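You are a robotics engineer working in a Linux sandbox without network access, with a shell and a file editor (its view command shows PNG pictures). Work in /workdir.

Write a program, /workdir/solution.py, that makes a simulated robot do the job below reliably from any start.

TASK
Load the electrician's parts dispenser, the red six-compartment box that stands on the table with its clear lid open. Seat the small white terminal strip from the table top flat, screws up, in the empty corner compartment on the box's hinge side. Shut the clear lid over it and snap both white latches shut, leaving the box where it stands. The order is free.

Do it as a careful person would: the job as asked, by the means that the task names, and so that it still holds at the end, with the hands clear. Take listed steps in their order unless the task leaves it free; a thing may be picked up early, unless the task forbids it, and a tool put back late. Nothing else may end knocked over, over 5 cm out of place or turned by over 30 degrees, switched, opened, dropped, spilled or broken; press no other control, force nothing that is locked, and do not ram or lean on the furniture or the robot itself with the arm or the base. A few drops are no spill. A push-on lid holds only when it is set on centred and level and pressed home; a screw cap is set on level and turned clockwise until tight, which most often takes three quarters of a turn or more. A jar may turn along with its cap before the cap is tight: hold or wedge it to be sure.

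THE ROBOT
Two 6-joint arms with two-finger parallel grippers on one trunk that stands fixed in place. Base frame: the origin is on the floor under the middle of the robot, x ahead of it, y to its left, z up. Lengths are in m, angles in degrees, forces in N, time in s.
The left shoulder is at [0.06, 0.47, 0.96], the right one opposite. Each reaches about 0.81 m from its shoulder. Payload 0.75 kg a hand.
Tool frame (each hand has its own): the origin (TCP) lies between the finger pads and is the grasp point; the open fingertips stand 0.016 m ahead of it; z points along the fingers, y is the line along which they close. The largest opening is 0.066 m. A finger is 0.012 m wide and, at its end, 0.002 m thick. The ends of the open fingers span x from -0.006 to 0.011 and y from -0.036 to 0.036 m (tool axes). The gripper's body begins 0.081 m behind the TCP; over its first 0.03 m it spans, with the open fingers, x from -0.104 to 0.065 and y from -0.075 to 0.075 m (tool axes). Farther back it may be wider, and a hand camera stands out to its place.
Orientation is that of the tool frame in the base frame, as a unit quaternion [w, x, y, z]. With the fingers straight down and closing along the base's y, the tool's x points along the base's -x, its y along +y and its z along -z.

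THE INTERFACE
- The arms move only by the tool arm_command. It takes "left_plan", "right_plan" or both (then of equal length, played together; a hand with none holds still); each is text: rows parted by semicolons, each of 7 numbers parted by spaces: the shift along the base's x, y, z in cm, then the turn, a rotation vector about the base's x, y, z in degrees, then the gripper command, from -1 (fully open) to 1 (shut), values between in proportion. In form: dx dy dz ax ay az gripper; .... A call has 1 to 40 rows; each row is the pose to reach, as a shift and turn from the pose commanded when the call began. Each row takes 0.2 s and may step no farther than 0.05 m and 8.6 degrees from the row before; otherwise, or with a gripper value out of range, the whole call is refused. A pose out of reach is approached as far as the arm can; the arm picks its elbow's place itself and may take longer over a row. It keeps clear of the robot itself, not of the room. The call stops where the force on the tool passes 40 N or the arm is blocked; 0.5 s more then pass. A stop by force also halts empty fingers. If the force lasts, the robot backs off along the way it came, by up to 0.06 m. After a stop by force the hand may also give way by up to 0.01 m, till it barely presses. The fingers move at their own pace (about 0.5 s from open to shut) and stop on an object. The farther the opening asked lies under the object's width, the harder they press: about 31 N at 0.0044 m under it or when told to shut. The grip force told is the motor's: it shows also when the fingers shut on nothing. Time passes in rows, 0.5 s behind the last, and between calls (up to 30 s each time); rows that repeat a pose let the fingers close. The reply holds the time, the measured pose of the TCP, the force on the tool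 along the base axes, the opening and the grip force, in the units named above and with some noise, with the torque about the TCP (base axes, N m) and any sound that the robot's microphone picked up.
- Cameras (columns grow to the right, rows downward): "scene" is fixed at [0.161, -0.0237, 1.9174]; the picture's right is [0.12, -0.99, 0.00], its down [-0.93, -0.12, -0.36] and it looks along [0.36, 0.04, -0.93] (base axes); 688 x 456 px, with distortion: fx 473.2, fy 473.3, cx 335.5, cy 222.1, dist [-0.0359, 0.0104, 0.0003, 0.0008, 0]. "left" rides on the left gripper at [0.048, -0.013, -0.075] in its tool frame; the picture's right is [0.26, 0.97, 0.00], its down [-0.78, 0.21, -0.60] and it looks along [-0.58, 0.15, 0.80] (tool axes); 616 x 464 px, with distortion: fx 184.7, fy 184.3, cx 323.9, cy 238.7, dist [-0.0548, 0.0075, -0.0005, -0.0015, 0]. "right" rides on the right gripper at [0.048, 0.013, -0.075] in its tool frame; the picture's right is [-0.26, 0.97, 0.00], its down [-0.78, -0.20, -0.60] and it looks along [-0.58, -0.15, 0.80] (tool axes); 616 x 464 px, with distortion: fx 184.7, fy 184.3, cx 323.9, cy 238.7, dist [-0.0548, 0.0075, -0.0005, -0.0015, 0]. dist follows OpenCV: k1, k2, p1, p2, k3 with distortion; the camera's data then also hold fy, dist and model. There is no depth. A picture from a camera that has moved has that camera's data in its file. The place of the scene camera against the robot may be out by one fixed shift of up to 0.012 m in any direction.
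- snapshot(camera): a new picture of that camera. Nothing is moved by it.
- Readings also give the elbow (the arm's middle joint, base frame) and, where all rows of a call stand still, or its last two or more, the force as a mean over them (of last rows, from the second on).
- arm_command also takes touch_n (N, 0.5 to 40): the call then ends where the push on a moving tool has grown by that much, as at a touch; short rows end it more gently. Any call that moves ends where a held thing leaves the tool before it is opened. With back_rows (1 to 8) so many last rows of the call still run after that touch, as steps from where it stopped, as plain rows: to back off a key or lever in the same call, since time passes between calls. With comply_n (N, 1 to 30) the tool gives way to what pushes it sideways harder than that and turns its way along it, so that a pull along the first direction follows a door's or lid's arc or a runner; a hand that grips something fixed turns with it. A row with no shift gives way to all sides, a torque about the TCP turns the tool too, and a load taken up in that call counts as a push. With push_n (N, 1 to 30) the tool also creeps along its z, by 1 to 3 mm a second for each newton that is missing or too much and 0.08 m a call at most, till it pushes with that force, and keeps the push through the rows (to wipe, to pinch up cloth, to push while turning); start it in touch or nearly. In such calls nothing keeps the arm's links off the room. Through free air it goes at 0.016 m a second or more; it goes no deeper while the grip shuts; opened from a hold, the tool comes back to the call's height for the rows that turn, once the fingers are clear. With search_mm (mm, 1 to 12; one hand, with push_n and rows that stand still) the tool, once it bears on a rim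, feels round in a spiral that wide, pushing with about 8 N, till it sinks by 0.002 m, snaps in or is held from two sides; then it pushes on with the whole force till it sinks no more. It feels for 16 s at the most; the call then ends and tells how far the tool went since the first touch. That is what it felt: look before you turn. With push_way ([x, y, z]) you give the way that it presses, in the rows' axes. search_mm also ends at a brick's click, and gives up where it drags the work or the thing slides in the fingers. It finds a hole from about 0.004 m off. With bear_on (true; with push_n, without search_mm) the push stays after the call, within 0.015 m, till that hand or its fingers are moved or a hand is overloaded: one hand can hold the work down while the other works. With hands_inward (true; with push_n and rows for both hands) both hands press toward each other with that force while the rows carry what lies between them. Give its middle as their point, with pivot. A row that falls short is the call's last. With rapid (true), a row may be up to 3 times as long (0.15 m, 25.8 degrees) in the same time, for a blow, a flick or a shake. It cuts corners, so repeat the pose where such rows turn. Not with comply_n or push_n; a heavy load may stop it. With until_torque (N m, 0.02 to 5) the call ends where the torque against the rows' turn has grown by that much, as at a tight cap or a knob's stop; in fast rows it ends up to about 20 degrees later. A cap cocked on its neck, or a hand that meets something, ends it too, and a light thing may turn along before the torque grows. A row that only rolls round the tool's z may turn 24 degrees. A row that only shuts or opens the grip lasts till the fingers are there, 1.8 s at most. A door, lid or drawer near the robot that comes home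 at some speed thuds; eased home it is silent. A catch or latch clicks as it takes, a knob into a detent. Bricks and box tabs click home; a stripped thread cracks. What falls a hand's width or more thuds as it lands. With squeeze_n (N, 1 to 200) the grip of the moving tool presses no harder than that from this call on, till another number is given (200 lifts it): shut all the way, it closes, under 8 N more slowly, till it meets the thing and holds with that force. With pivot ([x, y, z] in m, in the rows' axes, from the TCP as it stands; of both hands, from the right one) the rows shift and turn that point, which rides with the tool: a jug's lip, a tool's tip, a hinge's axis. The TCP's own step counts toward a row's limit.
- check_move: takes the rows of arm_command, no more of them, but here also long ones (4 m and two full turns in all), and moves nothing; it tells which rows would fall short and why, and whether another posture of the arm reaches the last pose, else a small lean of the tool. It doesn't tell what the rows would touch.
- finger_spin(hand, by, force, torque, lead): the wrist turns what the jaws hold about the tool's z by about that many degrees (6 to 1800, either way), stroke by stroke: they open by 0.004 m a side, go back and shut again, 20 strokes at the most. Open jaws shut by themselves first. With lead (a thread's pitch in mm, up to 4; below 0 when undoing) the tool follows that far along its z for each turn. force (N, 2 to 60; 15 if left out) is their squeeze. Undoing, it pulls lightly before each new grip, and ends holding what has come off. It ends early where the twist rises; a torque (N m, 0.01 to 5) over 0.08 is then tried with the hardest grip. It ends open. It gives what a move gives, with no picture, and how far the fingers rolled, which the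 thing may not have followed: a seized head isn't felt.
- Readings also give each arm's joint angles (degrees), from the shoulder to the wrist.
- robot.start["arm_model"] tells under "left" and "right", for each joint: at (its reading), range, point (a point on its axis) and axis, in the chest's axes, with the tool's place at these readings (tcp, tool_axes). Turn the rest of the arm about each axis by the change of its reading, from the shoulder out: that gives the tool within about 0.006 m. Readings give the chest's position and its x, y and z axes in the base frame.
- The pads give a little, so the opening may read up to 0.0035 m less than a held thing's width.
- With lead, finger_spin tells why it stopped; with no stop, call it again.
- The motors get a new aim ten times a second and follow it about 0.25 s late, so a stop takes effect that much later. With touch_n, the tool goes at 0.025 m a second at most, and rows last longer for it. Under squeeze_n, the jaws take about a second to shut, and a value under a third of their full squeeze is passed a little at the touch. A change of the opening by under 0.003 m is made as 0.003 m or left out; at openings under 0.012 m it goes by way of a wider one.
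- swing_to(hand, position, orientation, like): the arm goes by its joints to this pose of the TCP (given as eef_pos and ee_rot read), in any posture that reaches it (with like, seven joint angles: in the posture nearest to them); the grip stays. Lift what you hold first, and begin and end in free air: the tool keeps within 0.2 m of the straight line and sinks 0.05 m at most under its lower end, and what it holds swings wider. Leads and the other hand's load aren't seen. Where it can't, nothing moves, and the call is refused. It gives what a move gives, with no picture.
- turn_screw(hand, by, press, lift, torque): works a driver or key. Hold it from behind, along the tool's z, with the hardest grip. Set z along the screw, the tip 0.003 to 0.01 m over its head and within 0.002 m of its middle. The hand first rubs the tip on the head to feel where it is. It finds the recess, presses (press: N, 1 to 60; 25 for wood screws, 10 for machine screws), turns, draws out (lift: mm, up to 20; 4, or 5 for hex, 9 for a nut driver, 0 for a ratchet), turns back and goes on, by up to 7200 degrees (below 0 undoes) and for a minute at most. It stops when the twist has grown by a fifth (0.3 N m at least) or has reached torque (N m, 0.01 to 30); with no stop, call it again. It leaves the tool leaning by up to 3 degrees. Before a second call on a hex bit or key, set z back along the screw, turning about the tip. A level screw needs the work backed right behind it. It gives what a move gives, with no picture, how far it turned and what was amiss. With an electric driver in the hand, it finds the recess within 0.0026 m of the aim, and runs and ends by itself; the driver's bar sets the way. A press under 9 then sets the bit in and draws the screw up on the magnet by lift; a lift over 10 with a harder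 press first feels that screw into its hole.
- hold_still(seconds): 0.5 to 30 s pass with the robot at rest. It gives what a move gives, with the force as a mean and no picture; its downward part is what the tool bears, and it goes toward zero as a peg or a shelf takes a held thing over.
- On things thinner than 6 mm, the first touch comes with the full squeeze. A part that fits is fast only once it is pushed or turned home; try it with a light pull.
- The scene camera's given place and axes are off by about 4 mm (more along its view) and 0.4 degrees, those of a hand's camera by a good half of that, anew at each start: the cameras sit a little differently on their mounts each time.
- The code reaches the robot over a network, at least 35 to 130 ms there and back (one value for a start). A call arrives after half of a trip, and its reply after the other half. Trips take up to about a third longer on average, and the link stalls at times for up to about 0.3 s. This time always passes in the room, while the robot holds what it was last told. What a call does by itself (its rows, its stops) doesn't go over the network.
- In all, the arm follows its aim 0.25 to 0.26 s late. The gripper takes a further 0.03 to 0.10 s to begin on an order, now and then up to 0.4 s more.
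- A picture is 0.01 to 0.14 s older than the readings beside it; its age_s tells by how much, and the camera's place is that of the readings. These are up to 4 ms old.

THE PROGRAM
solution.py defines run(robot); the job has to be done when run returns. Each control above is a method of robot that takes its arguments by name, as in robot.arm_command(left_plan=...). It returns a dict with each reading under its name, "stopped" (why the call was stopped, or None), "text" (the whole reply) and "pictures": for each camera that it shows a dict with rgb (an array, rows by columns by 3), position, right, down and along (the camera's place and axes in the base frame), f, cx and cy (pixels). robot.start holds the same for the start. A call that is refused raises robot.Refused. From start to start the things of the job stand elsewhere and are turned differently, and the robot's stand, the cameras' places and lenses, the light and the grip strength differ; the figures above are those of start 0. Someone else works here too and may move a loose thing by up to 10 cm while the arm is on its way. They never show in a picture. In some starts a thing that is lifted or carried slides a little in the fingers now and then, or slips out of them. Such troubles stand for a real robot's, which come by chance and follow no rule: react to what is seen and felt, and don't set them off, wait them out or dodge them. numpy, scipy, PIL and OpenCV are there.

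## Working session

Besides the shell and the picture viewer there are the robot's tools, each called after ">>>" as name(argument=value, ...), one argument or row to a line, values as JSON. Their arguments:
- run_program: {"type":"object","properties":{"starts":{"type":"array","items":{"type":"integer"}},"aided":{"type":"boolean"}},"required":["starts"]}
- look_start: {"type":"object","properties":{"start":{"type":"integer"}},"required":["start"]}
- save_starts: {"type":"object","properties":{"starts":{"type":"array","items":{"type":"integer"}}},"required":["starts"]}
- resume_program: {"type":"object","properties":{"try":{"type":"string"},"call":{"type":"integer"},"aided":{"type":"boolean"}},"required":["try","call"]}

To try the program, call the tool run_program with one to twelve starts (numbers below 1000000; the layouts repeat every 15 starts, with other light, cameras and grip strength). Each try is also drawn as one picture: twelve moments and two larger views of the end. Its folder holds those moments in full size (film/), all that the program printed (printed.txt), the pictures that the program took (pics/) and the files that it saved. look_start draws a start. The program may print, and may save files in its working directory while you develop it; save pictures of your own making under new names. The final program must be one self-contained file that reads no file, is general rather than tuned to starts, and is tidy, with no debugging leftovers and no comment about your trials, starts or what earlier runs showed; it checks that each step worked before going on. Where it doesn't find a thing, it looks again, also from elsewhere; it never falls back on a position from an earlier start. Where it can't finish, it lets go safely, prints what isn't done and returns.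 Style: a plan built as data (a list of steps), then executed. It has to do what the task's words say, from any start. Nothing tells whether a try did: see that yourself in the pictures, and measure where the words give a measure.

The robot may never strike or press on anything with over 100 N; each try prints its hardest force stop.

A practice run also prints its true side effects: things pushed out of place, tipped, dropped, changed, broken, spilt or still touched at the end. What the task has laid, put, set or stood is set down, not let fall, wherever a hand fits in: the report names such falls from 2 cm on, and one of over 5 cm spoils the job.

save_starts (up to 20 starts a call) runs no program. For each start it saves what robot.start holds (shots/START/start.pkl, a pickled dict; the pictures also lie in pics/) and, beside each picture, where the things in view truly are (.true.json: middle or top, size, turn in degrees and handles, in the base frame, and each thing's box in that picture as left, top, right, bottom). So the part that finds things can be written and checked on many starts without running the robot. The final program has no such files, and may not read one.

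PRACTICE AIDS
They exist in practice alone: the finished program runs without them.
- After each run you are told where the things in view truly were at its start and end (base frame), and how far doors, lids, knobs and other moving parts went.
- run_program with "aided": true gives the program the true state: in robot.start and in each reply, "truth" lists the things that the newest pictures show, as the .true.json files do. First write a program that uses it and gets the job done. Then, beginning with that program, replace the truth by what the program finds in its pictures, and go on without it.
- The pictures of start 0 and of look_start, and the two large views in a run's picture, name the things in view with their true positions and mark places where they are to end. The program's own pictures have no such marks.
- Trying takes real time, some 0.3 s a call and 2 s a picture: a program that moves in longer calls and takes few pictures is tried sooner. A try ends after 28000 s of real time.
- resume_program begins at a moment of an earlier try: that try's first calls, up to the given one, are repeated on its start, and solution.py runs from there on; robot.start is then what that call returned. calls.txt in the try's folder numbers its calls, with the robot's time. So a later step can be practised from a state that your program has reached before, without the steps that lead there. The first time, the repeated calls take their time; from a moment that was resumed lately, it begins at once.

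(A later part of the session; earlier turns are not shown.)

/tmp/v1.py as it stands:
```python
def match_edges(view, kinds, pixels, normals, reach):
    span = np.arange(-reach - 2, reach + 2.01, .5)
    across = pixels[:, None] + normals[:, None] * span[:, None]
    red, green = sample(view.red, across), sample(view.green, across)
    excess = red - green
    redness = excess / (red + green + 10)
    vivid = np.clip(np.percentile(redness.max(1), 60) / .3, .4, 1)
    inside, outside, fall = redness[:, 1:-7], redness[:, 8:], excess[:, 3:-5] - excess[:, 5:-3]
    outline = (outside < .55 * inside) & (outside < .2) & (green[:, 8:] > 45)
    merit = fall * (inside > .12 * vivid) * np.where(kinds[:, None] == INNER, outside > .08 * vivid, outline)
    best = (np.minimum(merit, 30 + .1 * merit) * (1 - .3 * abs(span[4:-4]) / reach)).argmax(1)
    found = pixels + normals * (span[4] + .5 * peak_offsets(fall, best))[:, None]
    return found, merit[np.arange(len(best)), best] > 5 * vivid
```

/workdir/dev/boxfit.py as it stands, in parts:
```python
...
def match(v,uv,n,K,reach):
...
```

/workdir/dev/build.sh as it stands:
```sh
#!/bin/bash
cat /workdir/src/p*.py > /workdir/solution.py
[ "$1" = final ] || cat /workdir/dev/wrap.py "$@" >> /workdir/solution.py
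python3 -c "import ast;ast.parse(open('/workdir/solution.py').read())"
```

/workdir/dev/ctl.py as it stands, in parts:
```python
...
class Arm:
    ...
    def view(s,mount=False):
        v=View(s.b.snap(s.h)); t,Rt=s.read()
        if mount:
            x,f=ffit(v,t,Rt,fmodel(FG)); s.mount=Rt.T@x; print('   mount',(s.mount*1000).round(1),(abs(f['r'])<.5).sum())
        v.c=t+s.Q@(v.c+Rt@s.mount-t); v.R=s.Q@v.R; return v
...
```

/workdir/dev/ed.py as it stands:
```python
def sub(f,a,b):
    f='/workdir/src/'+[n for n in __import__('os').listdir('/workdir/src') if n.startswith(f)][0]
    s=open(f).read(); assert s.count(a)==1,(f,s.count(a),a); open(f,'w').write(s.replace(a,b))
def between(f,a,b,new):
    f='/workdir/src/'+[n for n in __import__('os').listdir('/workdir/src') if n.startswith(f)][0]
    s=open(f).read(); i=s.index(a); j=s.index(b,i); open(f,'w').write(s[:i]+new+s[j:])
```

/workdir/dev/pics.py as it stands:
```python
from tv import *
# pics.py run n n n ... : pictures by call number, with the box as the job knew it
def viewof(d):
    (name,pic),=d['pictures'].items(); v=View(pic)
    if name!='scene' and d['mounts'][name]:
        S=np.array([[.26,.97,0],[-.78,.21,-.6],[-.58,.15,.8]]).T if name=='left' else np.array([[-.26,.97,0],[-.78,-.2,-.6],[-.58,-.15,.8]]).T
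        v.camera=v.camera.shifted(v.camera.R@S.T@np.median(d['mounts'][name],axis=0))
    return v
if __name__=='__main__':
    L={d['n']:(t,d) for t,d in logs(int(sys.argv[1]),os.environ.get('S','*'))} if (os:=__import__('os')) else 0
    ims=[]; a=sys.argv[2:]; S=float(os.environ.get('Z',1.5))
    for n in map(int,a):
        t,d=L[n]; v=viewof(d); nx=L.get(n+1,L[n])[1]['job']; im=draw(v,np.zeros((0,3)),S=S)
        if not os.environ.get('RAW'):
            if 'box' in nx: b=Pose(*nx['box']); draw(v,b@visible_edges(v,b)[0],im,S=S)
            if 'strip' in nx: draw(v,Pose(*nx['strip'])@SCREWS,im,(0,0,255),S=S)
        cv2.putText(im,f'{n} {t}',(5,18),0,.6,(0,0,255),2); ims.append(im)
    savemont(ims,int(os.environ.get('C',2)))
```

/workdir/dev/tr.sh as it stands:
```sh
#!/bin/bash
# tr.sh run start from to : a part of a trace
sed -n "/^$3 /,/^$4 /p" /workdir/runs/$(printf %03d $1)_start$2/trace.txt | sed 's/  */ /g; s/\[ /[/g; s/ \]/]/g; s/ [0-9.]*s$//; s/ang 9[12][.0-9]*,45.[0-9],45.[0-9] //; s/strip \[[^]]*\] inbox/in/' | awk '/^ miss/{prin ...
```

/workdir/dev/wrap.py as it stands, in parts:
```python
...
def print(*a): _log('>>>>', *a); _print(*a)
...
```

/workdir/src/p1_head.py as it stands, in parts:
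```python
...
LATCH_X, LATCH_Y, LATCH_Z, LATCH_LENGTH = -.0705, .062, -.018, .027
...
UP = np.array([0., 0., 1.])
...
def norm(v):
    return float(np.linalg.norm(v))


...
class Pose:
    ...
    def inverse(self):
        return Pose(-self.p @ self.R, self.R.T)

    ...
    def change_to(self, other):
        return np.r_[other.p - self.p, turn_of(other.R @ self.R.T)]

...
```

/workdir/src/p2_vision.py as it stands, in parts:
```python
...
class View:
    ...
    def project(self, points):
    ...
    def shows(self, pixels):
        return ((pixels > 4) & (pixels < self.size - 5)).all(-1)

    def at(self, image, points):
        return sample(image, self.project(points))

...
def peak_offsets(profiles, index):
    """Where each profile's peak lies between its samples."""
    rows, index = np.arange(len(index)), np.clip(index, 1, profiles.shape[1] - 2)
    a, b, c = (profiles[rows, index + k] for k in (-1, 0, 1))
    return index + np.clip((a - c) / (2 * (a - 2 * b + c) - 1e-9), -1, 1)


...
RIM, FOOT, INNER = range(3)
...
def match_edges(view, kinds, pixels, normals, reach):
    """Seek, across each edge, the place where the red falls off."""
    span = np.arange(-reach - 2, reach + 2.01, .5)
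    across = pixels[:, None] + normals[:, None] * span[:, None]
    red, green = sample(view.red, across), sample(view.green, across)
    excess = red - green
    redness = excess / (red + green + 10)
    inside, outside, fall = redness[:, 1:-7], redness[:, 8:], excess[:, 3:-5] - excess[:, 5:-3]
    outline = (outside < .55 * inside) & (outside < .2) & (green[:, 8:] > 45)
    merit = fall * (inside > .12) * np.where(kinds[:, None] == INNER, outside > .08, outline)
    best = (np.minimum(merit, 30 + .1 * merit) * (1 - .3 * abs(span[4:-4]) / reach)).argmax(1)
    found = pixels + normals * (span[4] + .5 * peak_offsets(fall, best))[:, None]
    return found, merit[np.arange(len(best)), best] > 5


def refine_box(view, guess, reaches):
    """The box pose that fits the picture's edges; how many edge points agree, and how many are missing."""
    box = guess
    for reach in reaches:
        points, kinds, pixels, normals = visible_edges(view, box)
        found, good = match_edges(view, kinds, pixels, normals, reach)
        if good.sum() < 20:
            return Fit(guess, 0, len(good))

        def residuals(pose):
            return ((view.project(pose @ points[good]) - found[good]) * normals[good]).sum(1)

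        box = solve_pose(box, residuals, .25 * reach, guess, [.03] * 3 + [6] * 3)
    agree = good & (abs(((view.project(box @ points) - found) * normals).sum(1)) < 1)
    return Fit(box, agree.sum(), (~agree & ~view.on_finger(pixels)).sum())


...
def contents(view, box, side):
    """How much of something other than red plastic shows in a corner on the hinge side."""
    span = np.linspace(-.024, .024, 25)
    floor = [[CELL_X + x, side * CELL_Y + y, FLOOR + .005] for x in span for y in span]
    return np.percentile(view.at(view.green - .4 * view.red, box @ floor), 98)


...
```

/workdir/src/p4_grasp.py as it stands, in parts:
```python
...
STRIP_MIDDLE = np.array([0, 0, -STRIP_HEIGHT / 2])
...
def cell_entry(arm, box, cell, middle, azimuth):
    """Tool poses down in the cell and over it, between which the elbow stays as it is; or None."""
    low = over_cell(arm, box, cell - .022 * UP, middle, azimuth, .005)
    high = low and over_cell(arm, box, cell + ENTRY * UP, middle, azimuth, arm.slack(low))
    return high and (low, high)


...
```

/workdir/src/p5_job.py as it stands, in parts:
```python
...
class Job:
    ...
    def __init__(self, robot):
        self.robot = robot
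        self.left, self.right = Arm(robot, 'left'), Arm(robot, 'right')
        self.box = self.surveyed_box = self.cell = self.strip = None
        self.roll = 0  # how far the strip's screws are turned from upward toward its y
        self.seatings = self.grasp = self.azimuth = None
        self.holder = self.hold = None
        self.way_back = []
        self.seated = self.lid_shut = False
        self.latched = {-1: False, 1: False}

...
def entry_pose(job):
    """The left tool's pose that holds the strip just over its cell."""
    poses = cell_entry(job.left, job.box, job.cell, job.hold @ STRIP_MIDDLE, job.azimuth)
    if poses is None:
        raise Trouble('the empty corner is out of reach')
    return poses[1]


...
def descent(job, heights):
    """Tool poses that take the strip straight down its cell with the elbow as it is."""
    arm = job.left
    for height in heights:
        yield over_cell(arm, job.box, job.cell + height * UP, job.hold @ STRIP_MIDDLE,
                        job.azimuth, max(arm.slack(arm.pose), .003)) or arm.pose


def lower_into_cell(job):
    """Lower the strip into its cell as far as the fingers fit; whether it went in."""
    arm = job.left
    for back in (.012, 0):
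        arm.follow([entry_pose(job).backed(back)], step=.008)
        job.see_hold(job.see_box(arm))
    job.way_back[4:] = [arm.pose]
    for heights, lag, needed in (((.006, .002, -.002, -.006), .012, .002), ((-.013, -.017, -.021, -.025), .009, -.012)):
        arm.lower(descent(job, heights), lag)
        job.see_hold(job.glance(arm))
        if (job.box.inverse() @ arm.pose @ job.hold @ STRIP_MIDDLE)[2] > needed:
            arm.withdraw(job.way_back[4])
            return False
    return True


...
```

```bash
cd /workdir/dev; cat > t53.py <<'EOF'
from tv import *
A=sum(pickle.load(open(sys.argv[1],'rb')),[])
for f in sys.argv[2:]:
    B=sum(pickle.load(open(f,'rb')),[]); C=np.array([Pose(*a[7:9]).change_to(Pose(*b[7:9]))*[1e3,1e3,1e3,1,1,1] for a,b in zip(A,B) if a[5] and b[5]])
    print(f,len(C),C.mean(0).round(2),C.std(0).round(2),abs(C).max(0).round(1),'gained',sum(b[5] and not a[5] for a,b in zip(A,B)),'lost',sum(a[5] and not b[5] for a,b in zip(A,B)))
    for a,b in zip(A,B):
        if b[5] and norm(a[7]-b[7])>.003: print('   ',a[:4],b[2:4],a[5],((b[7]-a[7])*1e3).round())
EOF
python3 t53.py /tmp/t52.pkl /tmp/o1.pkl /tmp/o2.pkl; export OMP_NUM_THREADS=1 TOP=0 N=2 K=survey,seat_strip,lower_into,leave_cell,shut_lid,see_strip; O=/tmp/p0.pkl python3 t52.py;  V=/tmp/v1.py O=/tmp/p1.pkl python3 t52.py; python3 t53.py /tmp/p0.pkl /tmp/p1.pkl
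```

```text
/tmp/o1.pkl 304 [ 0.1   0.08  0.12 -0.11  0.2  -0.02] [0.16 0.15 0.15 0.19 0.14 0.08] [1.6 0.6 0.7 1.  0.7 0.3] gained 12 lost 0
/tmp/o2.pkl 304 [ 0.1   0.12  0.18 -0.14  0.27 -0.02] [0.18 0.17 0.18 0.22 0.16 0.08] [1.6 0.7 1.  1.  0.9 0.3] gained 12 lost 0
593 lost 99 ratio [0.   0.   0.71 3.94] wrong [0.   1.15 1.79 3.05] red [nan nan nan nan nan] 113
592 lost 93 ratio [0.   0.   0.88 4.41] wrong [0.   1.19 1.96 4.73] red [nan nan nan nan nan] 103
/tmp/p1.pkl 467 [-0.23 -0.07 -0.26 -0.03 -0.06 -0.02] [4.3  8.43 4.15 1.18 1.52 1.33] [ 44.5 111.1  27.4  11.1  12.6  11.5] gained 32 lost 26
    ('024_start102', 47, 48, 93) (97, 52) False [ 6. 20.  1.]
    ('024_start102', 72, 31, 38) (50, 19) False [ 4. -1. -2.]
    ('024_start106', 46, 53, 35) (67, 21) True [ 0. -5. -0.]
    ('024_start106', 48, 67, 58) (80, 49) True [-1. -3.  4.]
    ('/024_start13', 25, 74, 106) (102, 76) False [ 3. 12. -2.]
    ('/024_start13', 27, 62, 106) (123, 59) False [ -9. -61.  11.]
    ('027_start122', 27, 56, 65) (70, 64) False [13. 10. -9.]
    ('027_start122', 29, 98, 115) (113, 94) False [-1. -4. -5.]
    ('027_start122', 31, 72, 88) (161, 48) False [-11.   7. -21.]
    ('027_start122', 43, 161, 48) (202, 42) True [  0.   9. -11.]
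    ('027_start122', 55, 84, 43) (184, 12) True [-1. -4.  1.]
    ('027_start122', 66, 190, 18) (173, 48) True [-2.  1. 15.]
    ('027_start122', 78, 179, 74) (169, 80) True [ 4. -6. -0.]
    ('027_start122', 80, 169, 80) (104, 75) True [2. 4. 4.]
    ('027_start122', 84, 90, 73) (283, 117) True [ -7.  -0. -10.]
    ('027_start122', 94, 283, 117) (206, 31) True [ 3.  7. -9.]
    ('027_start122', 110, 25, 39) (124, 25) False [-2. -4.  1.]
    ('027_start122', 132, 82, 10) (141, 12) True [-2.  4. -1.]
    ('027_start122', 136, 141, 12) (213, 49) True [-3. -6. 10.]
    ('027_start122', 150, 194, 54) (188, 57) True [-2. -2. -2.]
    ('027_start122', 159, 124, 248) (225, 46) False [ -2.   7. -11.]
    ('027_start122', 166, 185, 100) (243, 17) True [ 4. 36. 13.]
    ('029_start111', 11, 243, 17) (155, 17) True [-3.  0. -2.]
    ('029_start111', 13, 155, 17) (176, 119) True [ 12.  -2. -12.]
    ('029_start111', 29, 96, 106) (75, 41) False [ -7. -28.   2.]
    ('029_start111', 31, 61, 58) (190, 14) True [11.  4.  0.]
    ('029_start111', 40, 190, 14) (155, 14) True [-3. -0. -2.]
    ('029_start111', 42, 155, 14) (174, 119) True [ 12.  -2. -12.]
    ('029_start111', 52, 174, 119) (133, 89) True [ 3. -0.  2.]
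    ('029_start111', 60, 69, 73) (145, 47) False [ 2. -1.  4.]
    ('029_start111', 72, 145, 47) (185, 59) True [-20.  -2.   2.]
    ('029_start111', 84, 102, 57) (53, 47) True [-0.  3. -2.]
    ('029_start111', 88, 33, 13) (118, 15) False [ 9. -4.  6.]
    ('029_start111', 138, 144, 7) (226, 47) True [ 9.  9. -5.]
    ('029_start111', 152, 200, 48) (200, 41) True [-5. -1. -1.]
    ('029_start111', 155, 200, 41) (211, 49) True [-2.  2. -1.]
    ('029_start111', 157, 211, 49) (246, 41) True [-4. -1. -3.]
    ('029_start111', 161, 156, 213) (248, 38) False [ -2. -15.  18.]
    ('029_start111', 168, 229, 56) (212, 26) True [ 17. 111.  -3.]
    ('029_start119', 9, 131, 18) (224, 51) True [ 2.  2. 13.]
    ('029_start119', 19, 224, 51) (276, 64) True [ 4. -2. -1.]
    ('029_start119', 21, 276, 64) (224, 60) True [-3. -1. -2.]
    ('029_start119', 27, 135, 55) (83, 79) True [15.  1.  4.]
    ('029_start119', 40, 83, 79) (135, 69) True [ -9. -12. -16.]
    ('029_start119', 56, 0, 104) (92, 25) False [-20.  22.  -9.]
    ('029_start119', 75, 88, 11) (78, 23) True [-4. -2. -1.]
    ('029_start119', 80, 77, 25) (101, 15) True [3. 5. 1.]
    ('029_start119', 86, 135, 6) (206, 61) True [ 9.  3. -0.]
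    ('029_start119', 109, 132, 241) (254, 39) False [-3. -9.  2.]
    ('029_start119', 116, 205, 87) (235, 23) True [  -4. -101.   -8.]
    ('029_start125', 9, 175, 23) (127, 46) True [10. 16. 24.]
    ('029_start125', 19, 127, 46) (258, 119) True [-25.  12.   5.]
    ('029_start125', 24, 258, 119) (145, 96) True [ 2. -4. -1.]
    ('029_start125', 30, 32, 22) (267, 98) False [8. 7. 1.]
    ('029_start125', 44, 267, 98) (203, 31) True [ -5. -12. -26.]
    ('029_start125', 56, 126, 51) (43, 20) True [ 4. -1. -3.]
    ('029_start125', 60, 34, 18) (136, 22) False [ 11. -17.  10.]
    ('029_start125', 77, 177, 27) (98, 89) True [-6.  2. 25.]
    ('029_start125', 89, 182, 67) (177, 93) False [ 39.   7. -18.]
    ('029_start125', 91, 177, 93) (157, 20) True [-41. -17. -24.]
    ('029_start125', 112, 88, 101) (199, 91) False [58. 17. -3.]
    ('029_start125', 118, 162, 91) (161, 18) False [-57. -26. -21.]
    ('029_start125', 141, 81, 95) (161, 17) False [-14. -10.  11.]
    ('029_start125', 162, 173, 108) (167, 64) False [ -2.  11. -20.]
    ('029_start125', 166, 149, 66) (164, 14) True [ -3. -21. -20.]
    ('029_start125', 187, 87, 101) (175, 99) False [64. 21. -4.]
    ('029_start125', 189, 175, 99) (232, 21) True [ -4.  40. -23.]
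    ('029_start127', 13, 148, 14) (212, 116) True [-2. -7. 16.]
    ('029_start127', 22, 212, 116) (197, 123) True [ -1. -11.   2.]
    ('029_start127', 24, 197, 123) (213, 121) True [-21.   5.   5.]
    ('029_start127', 30, 42, 300) (133, 26) False [-51. -24.  22.]
    ('029_start127', 42, 145, 65) (97, 50) True [ 3. -2.  9.]
    ('029_start127', 47, 97, 50) (127, 45) True [  9.  12. -27.]
    ('029_start127', 51, 79, 36) (51, 31) True [-3.  2.  1.]
    ('029_start127', 55, 40, 23) (153, 40) False [6. 1. 3.]
    ('029_start127', 66, 153, 40) (88, 6) True [ 2. -3. -8.]
    ('029_start127', 74, 74, 15) (80, 12) True [ 6.  2. -2.]
    ('029_start127', 82, 0, 65) (94, 15) False [-27.   8.  -6.]
    ('029_start127', 111, 125, 12) (199, 53) True [-11.  -5.  -3.]
    ('029_start127', 125, 197, 53) (188, 54) True [-2. -3. -1.]
    ('029_start127', 128, 188, 54) (236, 27) True [-2. -3.  0.]
    ('029_start127', 130, 236, 27) (245, 40) True [-0. -3.  1.]
    ('029_start127', 134, 154, 221) (221, 38) False [ 9. 13. -5.]
    ('029_start127', 141, 210, 49) (239, 17) True [-45. -60.  14.]
    ('032_start141', 11, 239, 17) (150, 15) True [-3.  1. -2.]
    ('032_start141', 13, 150, 15) (144, 17) True [12. -4. -9.]
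    ('032_start141', 25, 122, 19) (190, 11) True [-10.   4.  10.]
    ('032_start141', 38, 190, 11) (184, 20) True [-3. -0. -2.]
    ('032_start141', 40, 184, 20) (74, 26) True [14. -4. -8.]
    ('032_start141', 70, 25, 40) (64, 44) False [ 12.  11. -20.]
    ('032_start141', 77, 37, 36) (105, 24) False [ 4. -4. 13.]
    ('032_start141', 94, 105, 24) (189, 12) True [-9.  1. -0.]
    ('032_start141', 103, 189, 12) (178, 21) True [-3.  1. -2.]
    ('032_start141', 105, 178, 21) (255, 146) True [ 13.   0. -12.]
    ('032_start141', 114, 255, 146) (281, 136) True [ 2. -0. 11.]
    ('032_start141', 119, 281, 136) (85, 84) True [ -3.   5. -14.]
    ('032_start141', 135, 85, 84) (77, 28) True [ 4. -5.  7.]
    ('032_start141', 145, 139, 52) (312, 105) True [-0. -1.  5.]
    ('032_start141', 163, 312, 105) (179, 54) True [-17.  -2.  -1.]
    ('032_start141', 173, 191, 46) (110, 20) True [6. 0. 2.]
    ('032_start141', 218, 101, 7) (203, 13) True [5. 0. 5.]
    ('032_start141', 240, 203, 13) (179, 18) True [-3.  1. -2.]
    ('032_start141', 242, 179, 18) (229, 44) True [-4. -2. -3.]
    ('032_start141', 254, 183, 55) (115, 18) True [ 6. -0.  2.]
    ('032_start141', 300, 142, 7) (211, 56) True [ 9.  9. -5.]
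    ('032_start141', 314, 188, 51) (169, 53) True [-5.  0. -1.]
    ('032_start141', 317, 169, 53) (201, 64) True [-3.  2. -0.]
    ('032_start141', 319, 201, 64) (236, 43) True [-5. -2. -4.]
    ('032_start141', 323, 172, 189) (246, 54) False [ -0. -16.  17.]
    ('032_start141', 330, 204, 95) (249, 17) True [ 10. -35.  -5.]
    ('032_start144', 9, 150, 17) (138, 77) True [ 2. 10.  9.]
    ('032_start144', 19, 138, 77) (117, 63) True [ 1. -0.  3.]
    ('032_start144', 21, 116, 65) (227, 133) True [  5.  -7. -19.]
    ('032_start144', 40, 227, 133) (194, 9) True [-5. -3.  8.]
    ('032_start144', 51, 147, 13) (235, 53) True [ 8.  7. -2.]
    ('032_start144', 66, 0, 43) (88, 11) False [-5.  1.  8.]
    ('032_start144', 83, 88, 11) (136, 83) True [ 4. -7. -4.]
    ('032_start144', 88, 136, 83) (149, 64) True [ 3.  4. -0.]
    ('032_start144', 90, 149, 64) (143, 29) True [-3. -2.  1.]
    ('032_start144', 108, 143, 29) (180, 29) True [-5. -7.  1.]
    ('032_start144', 118, 182, 31) (100, 28) True [-0.  4. -4.]
    ('032_start144', 150, 126, 8) (202, 49) True [ 3.  3. -6.]
    ('032_start144', 164, 179, 51) (176, 59) True [-4.  0.  1.]
    ('032_start144', 173, 125, 245) (282, 17) False [ 4. -4. 10.]
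numpy/_core/fromnumeric.py:3860: RuntimeWarning: Mean of empty slice.
  return _methods._mean(a, axis=axis, dtype=dtype,
numpy/_core/_methods.py:144: RuntimeWarning: invalid value encountered in divide
  ret = ret.dtype.type(ret / rcount)
numpy/_core/fromnumeric.py:3860: RuntimeWarning: Mean of empty slice.
  return _methods._mean(a, axis=axis, dtype=dtype,
numpy/_core/_methods.py:144: RuntimeWarning: invalid value encountered in divide
  ret = ret.dtype.type(ret / rcount)
numpy/_core/fromnumeric.py:3860: RuntimeWarning: Mean of empty slice.
  return _methods._mean(a, axis=axis, dtype=dtype,
numpy/_core/_methods.py:144: RuntimeWarning: invalid value encountered in divide
  ret = ret.dtype.type(ret / rcount)
numpy/_core/fromnumeric.py:3860: RuntimeWarning: Mean of empty slice.
  return _methods._mean(a, axis=axis, dtype=dtype,
numpy/_core/_methods.py:144: RuntimeWarning: invalid value encountered in divide
  ret = ret.dtype.type(ret / rcount)
```

```bash
cd /workdir/dev; cat > t53.py <<'EOF'
from tv import *
ld=lambda f:{r[:2]:r for r in sum(pickle.load(open(f,'rb')),[])}
A=ld(sys.argv[1])
for f in sys.argv[2:]:
    B=ld(f); P=[(A[k],B[k]) for k in A if k in B]; C=np.array([Pose(*a[7:9]).change_to(Pose(*b[7:9]))*[1e3,1e3,1e3,1,1,1] for a,b in P if a[5] and b[5]])
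    print(f,len(C),C.mean(0).round(2),C.std(0).round(2),abs(C).max(0).round(1),'gained',sum(b[5] and not a[5] for a,b in P),'lost',sum(a[5] and not b[5] for a,b in P))
    for a,b in P:
        if b[5] and (norm(a[7]-b[7])>.002 or not a[5]) or a[5] and not b[5]: print('   ',a[:4],b[2:4],a[5],b[5],((b[7]-a[7])*1e3).round())
EOF
python3 t53.py /tmp/p0.pkl /tmp/p1.pkl
```

```text
/tmp/p1.pkl 493 [-0.06 -0.07  0.03 -0.02 -0.03 -0.02] [2.18 0.84 0.85 0.32 0.71 0.41] [45.4 12.5 12.4  5.6 15.2  6.8] gained 6 lost 1
    ('024_start102', 47, 48, 93) (97, 52) False True [ 6. 20.  1.]
    ('024_start102', 68, 146, 21) (146, 21) True False [0. 0. 0.]
    ('024_start102', 72, 31, 38) (50, 19) False True [ 4. -1. -2.]
    ('024_start106', 46, 53, 35) (67, 21) True True [ 0. -5. -0.]
    ('024_start106', 48, 67, 58) (80, 49) True True [-1. -3.  4.]
    ('/024_start13', 25, 74, 106) (102, 76) False True [ 3. 12. -2.]
    ('/024_start13', 27, 62, 106) (123, 59) False True [ -9. -61.  11.]
    ('027_start122', 27, 56, 65) (70, 64) False True [13. 10. -9.]
    ('027_start122', 31, 72, 88) (113, 94) False True [10. -8. -3.]
    ('029_start111', 31, 61, 58) (75, 41) True True [ 16. -12. -12.]
    ('029_start127', 42, 145, 65) (133, 26) True True [-45. -12.   8.]
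    ('029_start127', 76, 68, 41) (80, 12) True True [-0. -3. 11.]
```

```bash
cd /workdir/dev; sed -e 's|^    vivid = .*|    peaks = redness.max(1)\n    vivid = np.clip(np.median(np.append(peaks[peaks > .08], 1)) / .3, .4, 1)|' /tmp/v1.py > /tmp/v3.py; export OMP_NUM_THREADS=1 TOP=3;  V=/tmp/v3.py O=/tmp/o3.pkl python3 t52.py 2>/dev/null; python3 t53.py /tmp/t52.pkl /tmp/o3.pkl | head -1; export TOP=0 N=2 K=survey,seat_strip,lower_into,leave_cell,shut_lid,see_strip; V=/tmp/v3.py O=/tmp/p3.pkl python3 t52.py 2>/dev/null; python3 t53.py /tmp/p0.pkl /tmp/p3.pkl
```

```text
032_start144 red 0.14 238/60 278/21 235/29 224/37 220/41 175/78 234/41 242/52 229/45 236/54 236/36 wrong 1.23
024_start103 red 0.19 235/50 249/30 231/38 222/43 203/70 178/77 237/46 226/36 222/23 195/85 wrong 1.44
027_start115 red 0.16 228/54 224/36 231/41 220/38 202/57 173/74 238/46 222/34 213/34 229/47 wrong 1.59
316 lost 0 ratio [2.24 2.5  3.16 5.53] wrong [0.8  1.26 1.72 1.98] red [0.13 0.15 0.18 0.22 0.41] 65
/tmp/o3.pkl 304 [ 0.09  0.08  0.12 -0.1   0.2  -0.02] [0.16 0.14 0.15 0.18 0.13 0.08] [1.6 0.5 0.7 0.9 0.8 0.3] gained 12 lost 0
593 lost 98 ratio [0.   0.   0.73 4.12] wrong [0.   1.15 1.68 3.05] red [nan nan nan nan nan] 112
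/tmp/p3.pkl 494 [-0.01 -0.    0.03 -0.01 -0.02 -0.01] [0.18 0.24 0.59 0.04 0.64 0.29] [ 4.1  5.2 13.1  0.5 14.1  6.4] gained 1 lost 0
    ('/024_start13', 25, 74, 106) (94, 86) False True [ 0.  3. -1.]
    ('029_start127', 76, 68, 41) (62, 27) True True [-4. -5. 13.]
```

```bash
cd /workdir/dev; cat > /tmp/e.py <<'EOF'
from ed import *
sub('p2','''    """Seek, across each edge, the place where the red falls off."""''','''    """Seek, across each edge, the place where the red falls off. Under the shut lid, the red is pale."""''')
between('p2',"    inside, outside, fall = redness","\n\ndef refine_box",'''    peaks = redness.max(1)
    vivid = np.clip(np.median(np.append(peaks[peaks > .08], 1)) / .3, .4, 1)
    inside, outside, fall = redness[:, 1:-7], redness[:, 8:], excess[:, 3:-5] - excess[:, 5:-3]
    outline = (outside < .55 * inside) & (outside < .2) & (green[:, 8:] > 45)
    merit = fall * (inside > .12 * vivid) * np.where(kinds[:, None] == INNER, outside > .08 * vivid, outline)
    best = (np.minimum(merit, 30 + .1 * merit) * (1 - .3 * abs(span[4:-4]) / reach)).argmax(1)
    found = pixels + normals * (span[4] + .5 * peak_offsets(fall, best))[:, None]
    return found, merit[np.arange(len(best)), best] > 5 * vivid
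''')
EOF
PYTHONPATH=. python3 /tmp/e.py
cat > t54.py <<'EOF'
from pics import *
def haze(view,box):
    points = box @ list(itertools.product(np.linspace(-.06, .06, 25), np.linspace(-.09, .09, 37), [0]))
    return np.percentile(view.at(view.green / (view.red + 10), points[view.shows(view.project(points))]), 10)
def over(view,box,side):
    points = [[[x, side * LATCH_Y + y, .009] for x in np.linspace(-.073, -.064, 10)] for y in (-.006, 0, .006)]
    return np.median(view.at((view.red - view.green) / (view.red + view.green + 10), box @ points).max(1))
S={k:[] for k in ('scene open','hand open','hand shut','over','not over','contents')}
for path in [f for r in (24,27,29,31,32) for f in sorted(glob.glob(f'/workdir/runs/{r:03d}_start*'))]:
    L=pickle.load(open(path+'/log.pkl','rb'))
    for k,(t,d) in enumerate(L[:-1]):
        if not d.get('pictures') or 'box' not in L[k+1][1].get('job',{}): continue
        b=Pose(*L[k+1][1]['job']['box'])
        if 'find_box' in t:
            v=viewof(d); S['scene open'].append(haze(v,b))
            if k<12: S['contents'].append(contents(v,b,1)-contents(v,b,-1))
        elif 'survey' in t: S['hand open'].append(haze(viewof(d),b))
        elif 'look_over_box' in t: v=viewof(d); S['hand shut'].append(haze(v,b))
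        elif 'snap_latch' in t and 'withdraw' in L[k-1][0]:
            v=viewof(d); side=1 if (b.inverse()@v.camera.p)[1]>.04 else -1
            S['over' if any('click' in str(x[1].get('heard')) for x in L[k-6:k]) else 'not over'].append(over(v,b,side))
for k,v in S.items(): print(k,len(v),np.percentile(v,[0,5,50,95,100]).round(2))
EOF
python3 t54.py
```

```text
scene open 93 [0.   0.01 0.06 0.93 0.94]
hand open 136 [0.03 0.04 0.07 0.12 0.16]
hand shut 67 [0.04 0.05 0.62 0.69 0.7 ]
over 39 [-0.    0.    0.    0.01  0.02]
not over 2 [0.09 0.09 0.09 0.09 0.09]
contents 35 [17.97 19.28 42.58 55.78 56.45]
```

```bash
cd /workdir/dev; ./tr.sh 32 141 175 219 2>&1 | cut -c1-230 | grep -v miss | head -70
```

```text
(no output)
```

```bash
cd /workdir/dev; sed -i "s|v=viewof(d); S\['scene open'\].append(haze(v,b))|v=viewof(d); S['scene open'].append(haze(v,b)); haze(v,b)>.2 and print(path,d['n'],t,list(d['pictures']),haze(v,b),L[k+1][0])|" t54.py; python3 t54.py | head; awk '$1>=180 \&\& $1<=219 {f=1} $1==220{f=0} f' /dev/null; sed -n '/^18[0-9] /,/did not go down/p' ../runs/032_start141/trace.txt | grep -v "miss" | cut -c1-215 | head -75
```

```text
/workdir/runs/027_start117 86 find_box>overviews ['scene'] 0.92575455 find_box>overviews>travel>swing
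/workdir/runs/027_start117 90 find_box>overviews>look ['right'] 0.92969286 find_box>overviews>travel>swing
/workdir/runs/027_start117 94 find_box>overviews>look ['right'] 0.93198663 overviews>park>travel>swing
/workdir/runs/027_start117 101 find_box>overviews>look ['left'] 0.8995748 find_box>overviews>travel>swing
/workdir/runs/027_start117 105 find_box>overviews>look ['left'] 0.9257586 overviews>park>travel>swing
/workdir/runs/027_start117 109 find_box>overviews ['scene'] 0.924687 find_box>overviews>travel>swing
/workdir/runs/027_start117 113 find_box>overviews>look ['right'] 0.9259217 find_box>overviews>travel>swing
/workdir/runs/027_start117 117 find_box>overviews>look ['right'] 0.93232703 overviews>park>travel>swing
/workdir/runs/027_start117 124 find_box>overviews>look ['left'] 0.92242885 find_box>overviews>travel>swing
/workdir/runs/027_start117 128 find_box>overviews>look ['left'] 0.92655426 overviews>park>travel>swing
180 pick_strip>take>grip l 390.7 [ 0.4379 -0.0581  0.9014] w 0.0168 33.2 Fz 3.9    | box [0.536 0.123 0.929] [0.  5.9 0. ] ang 91.9,45.5,45.3 strip [ 0.435 -0.044  0.888] inbox [ -96. -167.  -51.] y158.0 t0
181 carry_strip>follow l 391.9 [ 0.4228 -0.0508  0.9283] w 0.0168 33.3 Fz 0.6    | box [0.536 0.123 0.929] [0.  5.9 0. ] ang 91.9,45.5,45.3 strip [ 0.42  -0.037  0.914] inbox [-114. -160.  -27.] y158.0 t0
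      track_strip (([-1.3,-0.3,-0.7,0.2,0.,0.3]),np.int64(12),'inbox',([-125.6,-156.,-28.3])) 0.4s
183 carry_strip>follow l 394.2 [ 0.3826 -0.0336  1.011 ] w 0.0168 32.8 Fz 1.7    | box [0.536 0.123 0.929] [0.  5.9 0. ] ang 91.9,45.5,45.3 strip [ 0.379 -0.02   0.997] inbox [-163. -143.   52.] y158.0 t0
      track_strip (([0.,0.,-0.1,0.5,-0.6,0.]),np.int64(12),'inbox',([-170.1,-140.4,52.6])) 0.4s
185 carry_strip>follow l 397.4 [0.5507 0.0658 1.014 ] w 0.0168 32.6 Fz -6.9    | box [0.536 0.123 0.929] [0.  5.9 0. ] ang 91.9,45.5,45.3 strip [0.546 0.077 0.998] inbox [  3. -46.  70.] y147.0 t5
      track_strip (([0.,-0.,-0.1,-0.6,0.8,-0.2]),np.int64(12),'inbox',([3.2,-49.5,70.6])) 0.5s
      track_box (([1.,-2.2,-0.7,-0.3,-0.3,-0.3]),([108,22]),([-3.1,3.4,2.4])) 0.5s
188 seat_strip>follow l 400.2 [0.5672 0.056  0.9804] w 0.0168 33.2 Fz -3.9    | box [0.536 0.123 0.929] [0.  5.9 0. ] ang 91.9,45.5,45.3 strip [0.562 0.067 0.965] inbox [ 22. -56.  39.] y148.0 t5
      track_box (([-1.6,0.8,-1.,0.,-0.1,0.]),([108,17]),([-3.,3.3,2.4])) 0.6s
      track_strip (([-0.,0.,-0.,0.2,-0.2,0.]),np.int64(12),'inbox',([22.6,-57.2,39.])) 0.5s
190 seat_strip>lower_into_cell>follow l 402.7 [0.5743 0.0477 0.9648] w 0.0168 32.6 Fz -5.7    | box [0.536 0.123 0.929] [0.  5.9 0. ] ang 91.9,45.5,45.3 strip [0.569 0.059 0.949] inbox [ 31. -64.  23.] y148.0 t5
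      track_box (([-1.,0.1,-0.7,0.1,-0.,0.]),([112,10]),([-3.,3.3,2.4])) 0.5s
      track_strip (([0.,0.,0.,0.2,-0.,-0.]),np.int64(12),'inbox',([31.3,-65.2,24.])) 0.5s
192 seat_strip>lower_into_cell>follow l 405.0 [0.5775 0.0443 0.9529] w 0.0168 32.8 Fz -5.3    | box [0.536 0.123 0.929] [0.  5.9 0. ] ang 91.9,45.5,45.3 strip [0.572 0.056 0.937] inbox [ 35. -67.  12.] y147.0 t5
      track_box (([-0.5,0.5,-0.2,0.2,0.1,0.]),([111,7]),([-2.8,3.3,2.4])) 0.5s
      track_strip (([-0.,0.,0.,-0.3,-0.1,-0.]),np.int64(12),'inbox',([35.6,-68.5,12.9])) 0.6s
194 seat_strip>lower_into_cell>lower>follow l 407.2 [0.5789 0.0454 0.9467] w 0.0168 32.7 Fz -0.5    | box [0.536 0.123 0.929] [0.  5.9 0. ] ang 91.9,45.5,45.3 strip [0.573 0.057 0.931] inbox [ 37. -66.   6.] y147.0 
195 seat_strip>lower_into_cell>lower>follow l 408.0 [0.5791 0.0458 0.944 ] w 0.0168 33.4 Fz 4.9    | box [0.536 0.123 0.929] [0.  5.9 0. ] ang 91.9,45.5,45.3 strip [0.574 0.057 0.929] inbox [ 38. -66.   4.] y147.0 t
196 seat_strip>lower_into_cell>lower>follow l 408.9 [0.5794 0.0454 0.9435] w 0.0168 32.4 Fz 4.6    | box [0.536 0.123 0.929] [0.  5.9 0. ] ang 91.9,45.5,45.3 strip [0.574 0.057 0.928] inbox [ 38. -66.   3.] y147.0 t
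197 seat_strip>lower_into_cell>lower>follow l 409.7 [0.5801 0.0447 0.9436] w 0.0168 32.7 Fz 14.6    | box [0.536 0.124 0.929] [-0.   5.9  0.5] ang 91.9,45.5,45.3 strip [0.574 0.056 0.928] inbox [ 37. -68.   3.] y147
      track_box (([-0.1,-0.3,-0.,0.,0.3,-0.1]),([100,7]),([-2.7,3.6,2.4])) 0.5s
      track_strip (([-0.,-0.,-0.1,-0.,0.1,-0.1]),np.int64(12),'inbox',([38.4,-67.8,4.1])) 0.5s
199 seat_strip>lower_into_cell>withdraw>follow l 412.3 [0.5791 0.042  0.9548] w 0.0168 33.5 Fz -3.5    | box [0.536 0.124 0.929] [-0.   5.9  0.5] ang 92.0,45.5,45.3 strip [0.574 0.053 0.939] inbox [ 36. -71.  14.] y
200 seat_strip>lower_into_cell>follow l 413.4 [0.5742 0.0501 0.9647] w 0.0168 33.2 Fz 2.3    | box [0.536 0.124 0.929] [-0.   5.9  0.5] ang 92.0,45.5,45.3 strip [0.569 0.062 0.949] inbox [ 30. -62.  23.] y147.0 t5
      track_box (([0.6,-0.1,0.8,-0.2,-0.4,0.1]),([111,9]),([-2.9,3.2,2.4])) 0.6s
      track_strip (([0.,0.,0.1,0.1,-0.3,0.]),np.int64(12),'inbox',([31.,-62.5,23.7])) 0.6s
202 seat_strip>lower_into_cell>follow l 416.0 [0.5801 0.0475 0.9557] w 0.0168 33.1 Fz -5.4    | box [0.536 0.124 0.929] [-0.   5.9  0.5] ang 92.0,45.5,45.3 strip [0.575 0.059 0.94 ] inbox [ 37. -65.  15.] y147.0 t5
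      track_box (([-0.1,-0.3,-0.7,0.,0.1,-0.]),([99,14]),([-2.9,3.3,2.4])) 0.5s
      track_strip (([0.,0.,0.,-0.1,-0.2,0.1]),np.int64(12),'inbox',([37.9,-65.2,15.6])) 0.6s
204 seat_strip>lower_into_cell>lower>follow l 418.1 [0.5804 0.0463 0.946 ] w 0.0168 33.5 Fz -0.6    | box [0.536 0.124 0.929] [-0.   5.9  0.5] ang 92.0,45.5,45.3 strip [0.575 0.058 0.931] inbox [ 38. -66.   6.] y147
205 seat_strip>lower_into_cell>lower>follow l 418.9 [0.5804 0.0451 0.9437] w 0.0168 33.3 Fz -3.1    | box [0.536 0.124 0.929] [-0.   5.9  0.5] ang 92.0,45.5,45.3 strip [0.575 0.056 0.928] inbox [ 38. -68.   3.] y147
206 seat_strip>lower_into_cell>lower>follow l 419.7 [0.5807 0.043  0.9439] w 0.0168 33.4 Fz 1.6    | box [0.536 0.124 0.929] [-0.   5.9  0.5] ang 92.0,45.5,45.3 strip [0.575 0.055 0.928] inbox [ 38. -69.   3.] y147.
207 seat_strip>lower_into_cell>lower>follow l 420.6 [0.5803 0.0427 0.9436] w 0.0168 33.0 Fz 8.4    | box [0.536 0.123 0.928] [0.  5.5 0. ] ang 92.0,45.5,45.3 strip [0.575 0.054 0.928] inbox [ 39. -69.   3.] y147.0 t
      track_box (([-1.3,0.5,-0.4,0.2,0.1,0.]),([99,3]),([-2.8,3.4,2.5])) 0.5s
      track_strip (([-0.,-0.,-0.1,0.1,0.2,-0.1]),np.int64(12),'inbox',([38.7,-69.6,4.1])) 0.6s
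209 seat_strip>lower_into_cell>withdraw>follow l 423.4 [0.5789 0.0525 0.9526] w 0.0168 33.0 Fz 3.0    | box [0.535 0.124 0.928] [-0.   5.5  0.5] ang 92.0,45.5,45.3 strip [0.573 0.064 0.937] inbox [ 36. -60.  12.] y1
210 seat_strip>lower_into_cell>follow l 424.4 [0.5704 0.0529 0.9625] w 0.0168 32.9 Fz 2.5    | box [0.535 0.124 0.928] [-0.   5.5  0.5] ang 92.0,45.5,45.3 strip [0.565 0.064 0.947] inbox [ 27. -60.  21.] y147.0 t4
      track_box (([1.3,-0.1,0.9,-0.1,-0.5,-0.1]),([116,11]),([-2.9,3.,2.4])) 0.6s
      track_strip (([0.,0.,-0.,0.2,-0.2,-0.]),np.int64(12),'inbox',([27.6,-59.7,21.6])) 0.7s
212 seat_strip>lower_into_cell>follow l 427.1 [0.5783 0.0462 0.9563] w 0.0168 33.1 Fz -3.5    | box [0.535 0.124 0.928] [-0.   5.5  0.5] ang 92.0,45.5,45.3 strip [0.573 0.057 0.941] inbox [ 36. -67.  16.] y147.0 t5
      track_box (([-0.4,-0.3,-0.6,-0.,0.1,-0.]),([106,8]),([-2.9,3.,2.3])) 0.5s
      track_strip (([0.,0.,0.,-0.2,0.,0.1]),np.int64(12),'inbox',([36.2,-66.6,16.2])) 0.5s
214 seat_strip>lower_into_cell>lower>follow l 429.2 [0.5783 0.0423 0.9467] w 0.0168 32.7 Fz -4.6    | box [0.535 0.124 0.928] [-0.   5.5  0.5] ang 92.0,45.5,45.3 strip [0.573 0.054 0.931] inbox [ 37. -70.   6.] y147
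215 seat_strip>lower_into_cell>lower>follow l 430.1 [0.5789 0.0428 0.9444] w 0.0168 33.2 Fz 3.7    | box [0.535 0.124 0.928] [-0.   5.5  0.5] ang 92.0,45.5,45.3 strip [0.573 0.054 0.929] inbox [ 37. -70.   4.] y147.
216 seat_strip>lower_into_cell>lower>follow l 430.9 [0.5782 0.0431 0.9435] w 0.0168 33.4 Fz 5.7    | box [0.535 0.124 0.928] [-0.   5.5  0.5] ang 92.0,45.5,45.3 strip [0.573 0.055 0.928] inbox [ 37. -69.   3.] y147.
217 seat_strip>lower_into_cell>lower>follow l 431.7 [0.5787 0.0433 0.9433] w 0.0168 32.9 Fz 14.4    | box [0.536 0.123 0.929] [0.  5.9 0. ] ang 92.0,45.5,45.3 strip [0.573 0.055 0.928] inbox [ 37. -68.   3.] y147.0 
      track_box (([-0.1,0.4,-0.2,0.1,0.5,0.]),([99,9]),([-2.8,3.6,2.4])) 0.5s
      track_strip (([-0.,-0.,-0.,0.2,0.,-0.1]),np.int64(12),'inbox',([37.,-69.,3.9])) 0.6s
219 seat_strip>lower_into_cell>withdraw>follow l 434.5 [0.5781 0.0466 0.9532] w 0.0168 32.9 Fz 1.6    | box [0.536 0.123 0.929] [0.  5.9 0. ] ang 92.0,45.6,45.3 strip [0.573 0.058 0.937] inbox [ 36. -65.  12.] y147.
>>>> Could not seat the strip: the strip did not go down into the corner.awk: cmd. line:1: $1>=180 \&\& $1<=219 {f=1} $1==220{f=0} f
awk: cmd. line:1:         ^ backslash not last character on line
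```

```bash
cd /workdir/dev; cat > t55.py <<'EOF'
import glob,re,numpy as np
for path in [f for r in (24,27,29,32) for f in sorted(glob.glob(f'/workdir/runs/{r:03d}_start*'))]:
    L=[l for l in open(path+'/trace.txt')]; out=[]; prev=None
    for l in L:
        if not re.match(r'\d',l): continue
        m=re.search(r'inbox \[(.*?)\] y(\S+)',l); 
        if m: cur=[int(float(x)) for x in m.group(1).split()]; yaw=float(m.group(2))
        if 'lower_into_cell>lower' in l and not (prev and 'lower_into_cell>lower' in prev): out.append(('in',before,cur,round((yaw+90)%180-90)))
        elif 'lower_into_cell>lower' in l and len(out[-1])<6 and cur[2]>-3: out[-1]+=(cur,)
        if m: before=cur
        prev=l
    print(path[-12:],*[str(o[1:]).replace(' ','') for o in out])
EOF
python3 t55.py
```

```text
024_start100 ([35,-66,15],[36,-67,13],-33,[35,-66,3],[35,-66,1]) ([35,-65,13],[36,-67,10],-31,[34,-67,0],[36,-66,-2])
024_start101 ([34,-66,14],[35,-68,11],-31,[34,-66,4],[33,-65,1])
024_start102 ([36,-65,13],[34,-65,5],-39,[35,-65,2],[35,-66,-2])
024_start103 ([34,-66,14],[34,-67,9],-31,[36,-68,5])
024_start104 ([37,-66,13],[35,-66,4],-35,[36,-67,3],[37,-67,0])
024_start105 ([35,-70,14],[30,-66,-2],-43,[34,-68,0],[35,-71,1])
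024_start106 ([37,-65,14],[32,-64,-6],-38,[36,-64,-2])
024_start107 ([35,-65,12],[32,-64,-7],-35,[33,-68,12],[35,-68,8])
/024_start13 ([36,-67,13],[33,-66,0],-31,[35,-68,-1]) ([33,-68,11],[32,-66,-2],-31,[35,-68,6],[34,-71,-2])
/024_start14 ([35,-65,13],[34,-67,8],-35,[34,-66,1],[34,-66,-2])
027_start111 ([35,-67,14],[36,-67,5],-35,[36,-68,1])
027_start113 ([32,-66,19],[32,-64,2],-30)
027_start114 ([35,-64,14],[35,-66,5],-31,[35,-67,1],[35,-66,-1])
027_start115 ([33,-66,12],[36,-70,14],-31,[36,-67,5],[35,-65,-1])
027_start116 ([34,-65,14],[35,-67,7],-30,[35,-67,3],[33,-68,-2])
027_start117 ([37,-69,14],[34,-66,2],-38,[35,-67,1],[36,-69,2])
027_start118 ([35,-64,15],[33,-67,10],-29,[34,-67,4])
027_start119
027_start120 ([34,-68,11],[32,-64,-12],-44)
027_start121 ([34,-67,14],[35,-65,7],-37,[33,-66,1],[36,-66,0])
027_start122 ([35,-66,13],[34,-64,-5],-32)
027_start123 ([34,-66,13],[35,-65,6],-32,[37,-69,7])
029_start111 ([34,-68,14],[33,-65,3],-34,[35,-67,1],[36,-68,0])
029_start117 ([35,-67,14],[35,-66,2],-39)
029_start119 ([35,-66,16],[35,-66,8],-32,[35,-67,2])
029_start124 ([34,-64,12],[35,-67,9],-32,[34,-68,4],[33,-67,-2])
029_start125
029_start126 ([36,-66,18],[36,-66,7],-34,[35,-65,1],[36,-69,-1])
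029_start127 ([35,-65,12],[33,-67,4],-39,[34,-65,-1],[34,-65,-2])
029_start128 ([35,-66,15],[31,-64,-12],-29)
032_start141 ([35,-67,12],[37,-66,6],-33,[38,-66,4],[38,-66,3]) ([37,-65,15],[38,-66,6],-33,[38,-68,3],[38,-69,3]) ([36,-67,16],[37,-70,6],-33,[37,-70,4],[37,-69,3]) ([36,-66,14],[36,-66,7],-32,[37,-68,5],[37,-68,3]) ([36,-66,15],[36,-67,7],-32,[35,-67,1],[35,-69,0])
032_start142 ([35,-65,14],[34,-66,2],-39,[37,-69,3])
032_start144 ([36,-68,13],[34,-65,-9],-31)
```

```bash
cd /workdir/dev; cat > /tmp/e.py <<'EOF'
from ed import *
sub('p5',"        self.way_back = []\n","        self.way_back = []\n        self.aside = np.array([-.001, 0, 0])  # where the strip is aimed, from the middle of its cell\n")
sub('p5',"cell_entry(job.left, job.box, job.cell, job.hold @ STRIP_MIDDLE, job.azimuth)","cell_entry(job.left, job.box, job.cell + job.aside, job.hold @ STRIP_MIDDLE, job.azimuth)")
sub('p5',"job.box, job.cell + height * UP, job.hold","job.box, job.cell + job.aside + height * UP, job.hold")
sub('p5','''    """Lower the strip into its cell as far as the fingers fit; whether it went in."""''','''    """Lower the strip into its cell as far as the fingers fit; whether it went in. A miss corrects the aim."""''')
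sub('p5','''        if (job.box.inverse() @ arm.pose @ job.hold @ STRIP_MIDDLE)[2] > needed:
''','''        offset = job.box.inverse() @ arm.pose @ job.hold @ STRIP_MIDDLE - job.cell
        if offset[2] > needed:
            job.aside = np.clip(job.aside - offset * [.7, .5, 0], -.004, .004)
''')
EOF
PYTHONPATH=. python3 /tmp/e.py; ./build.sh; cp -r ../src src_033
```

```text
(no output)
```

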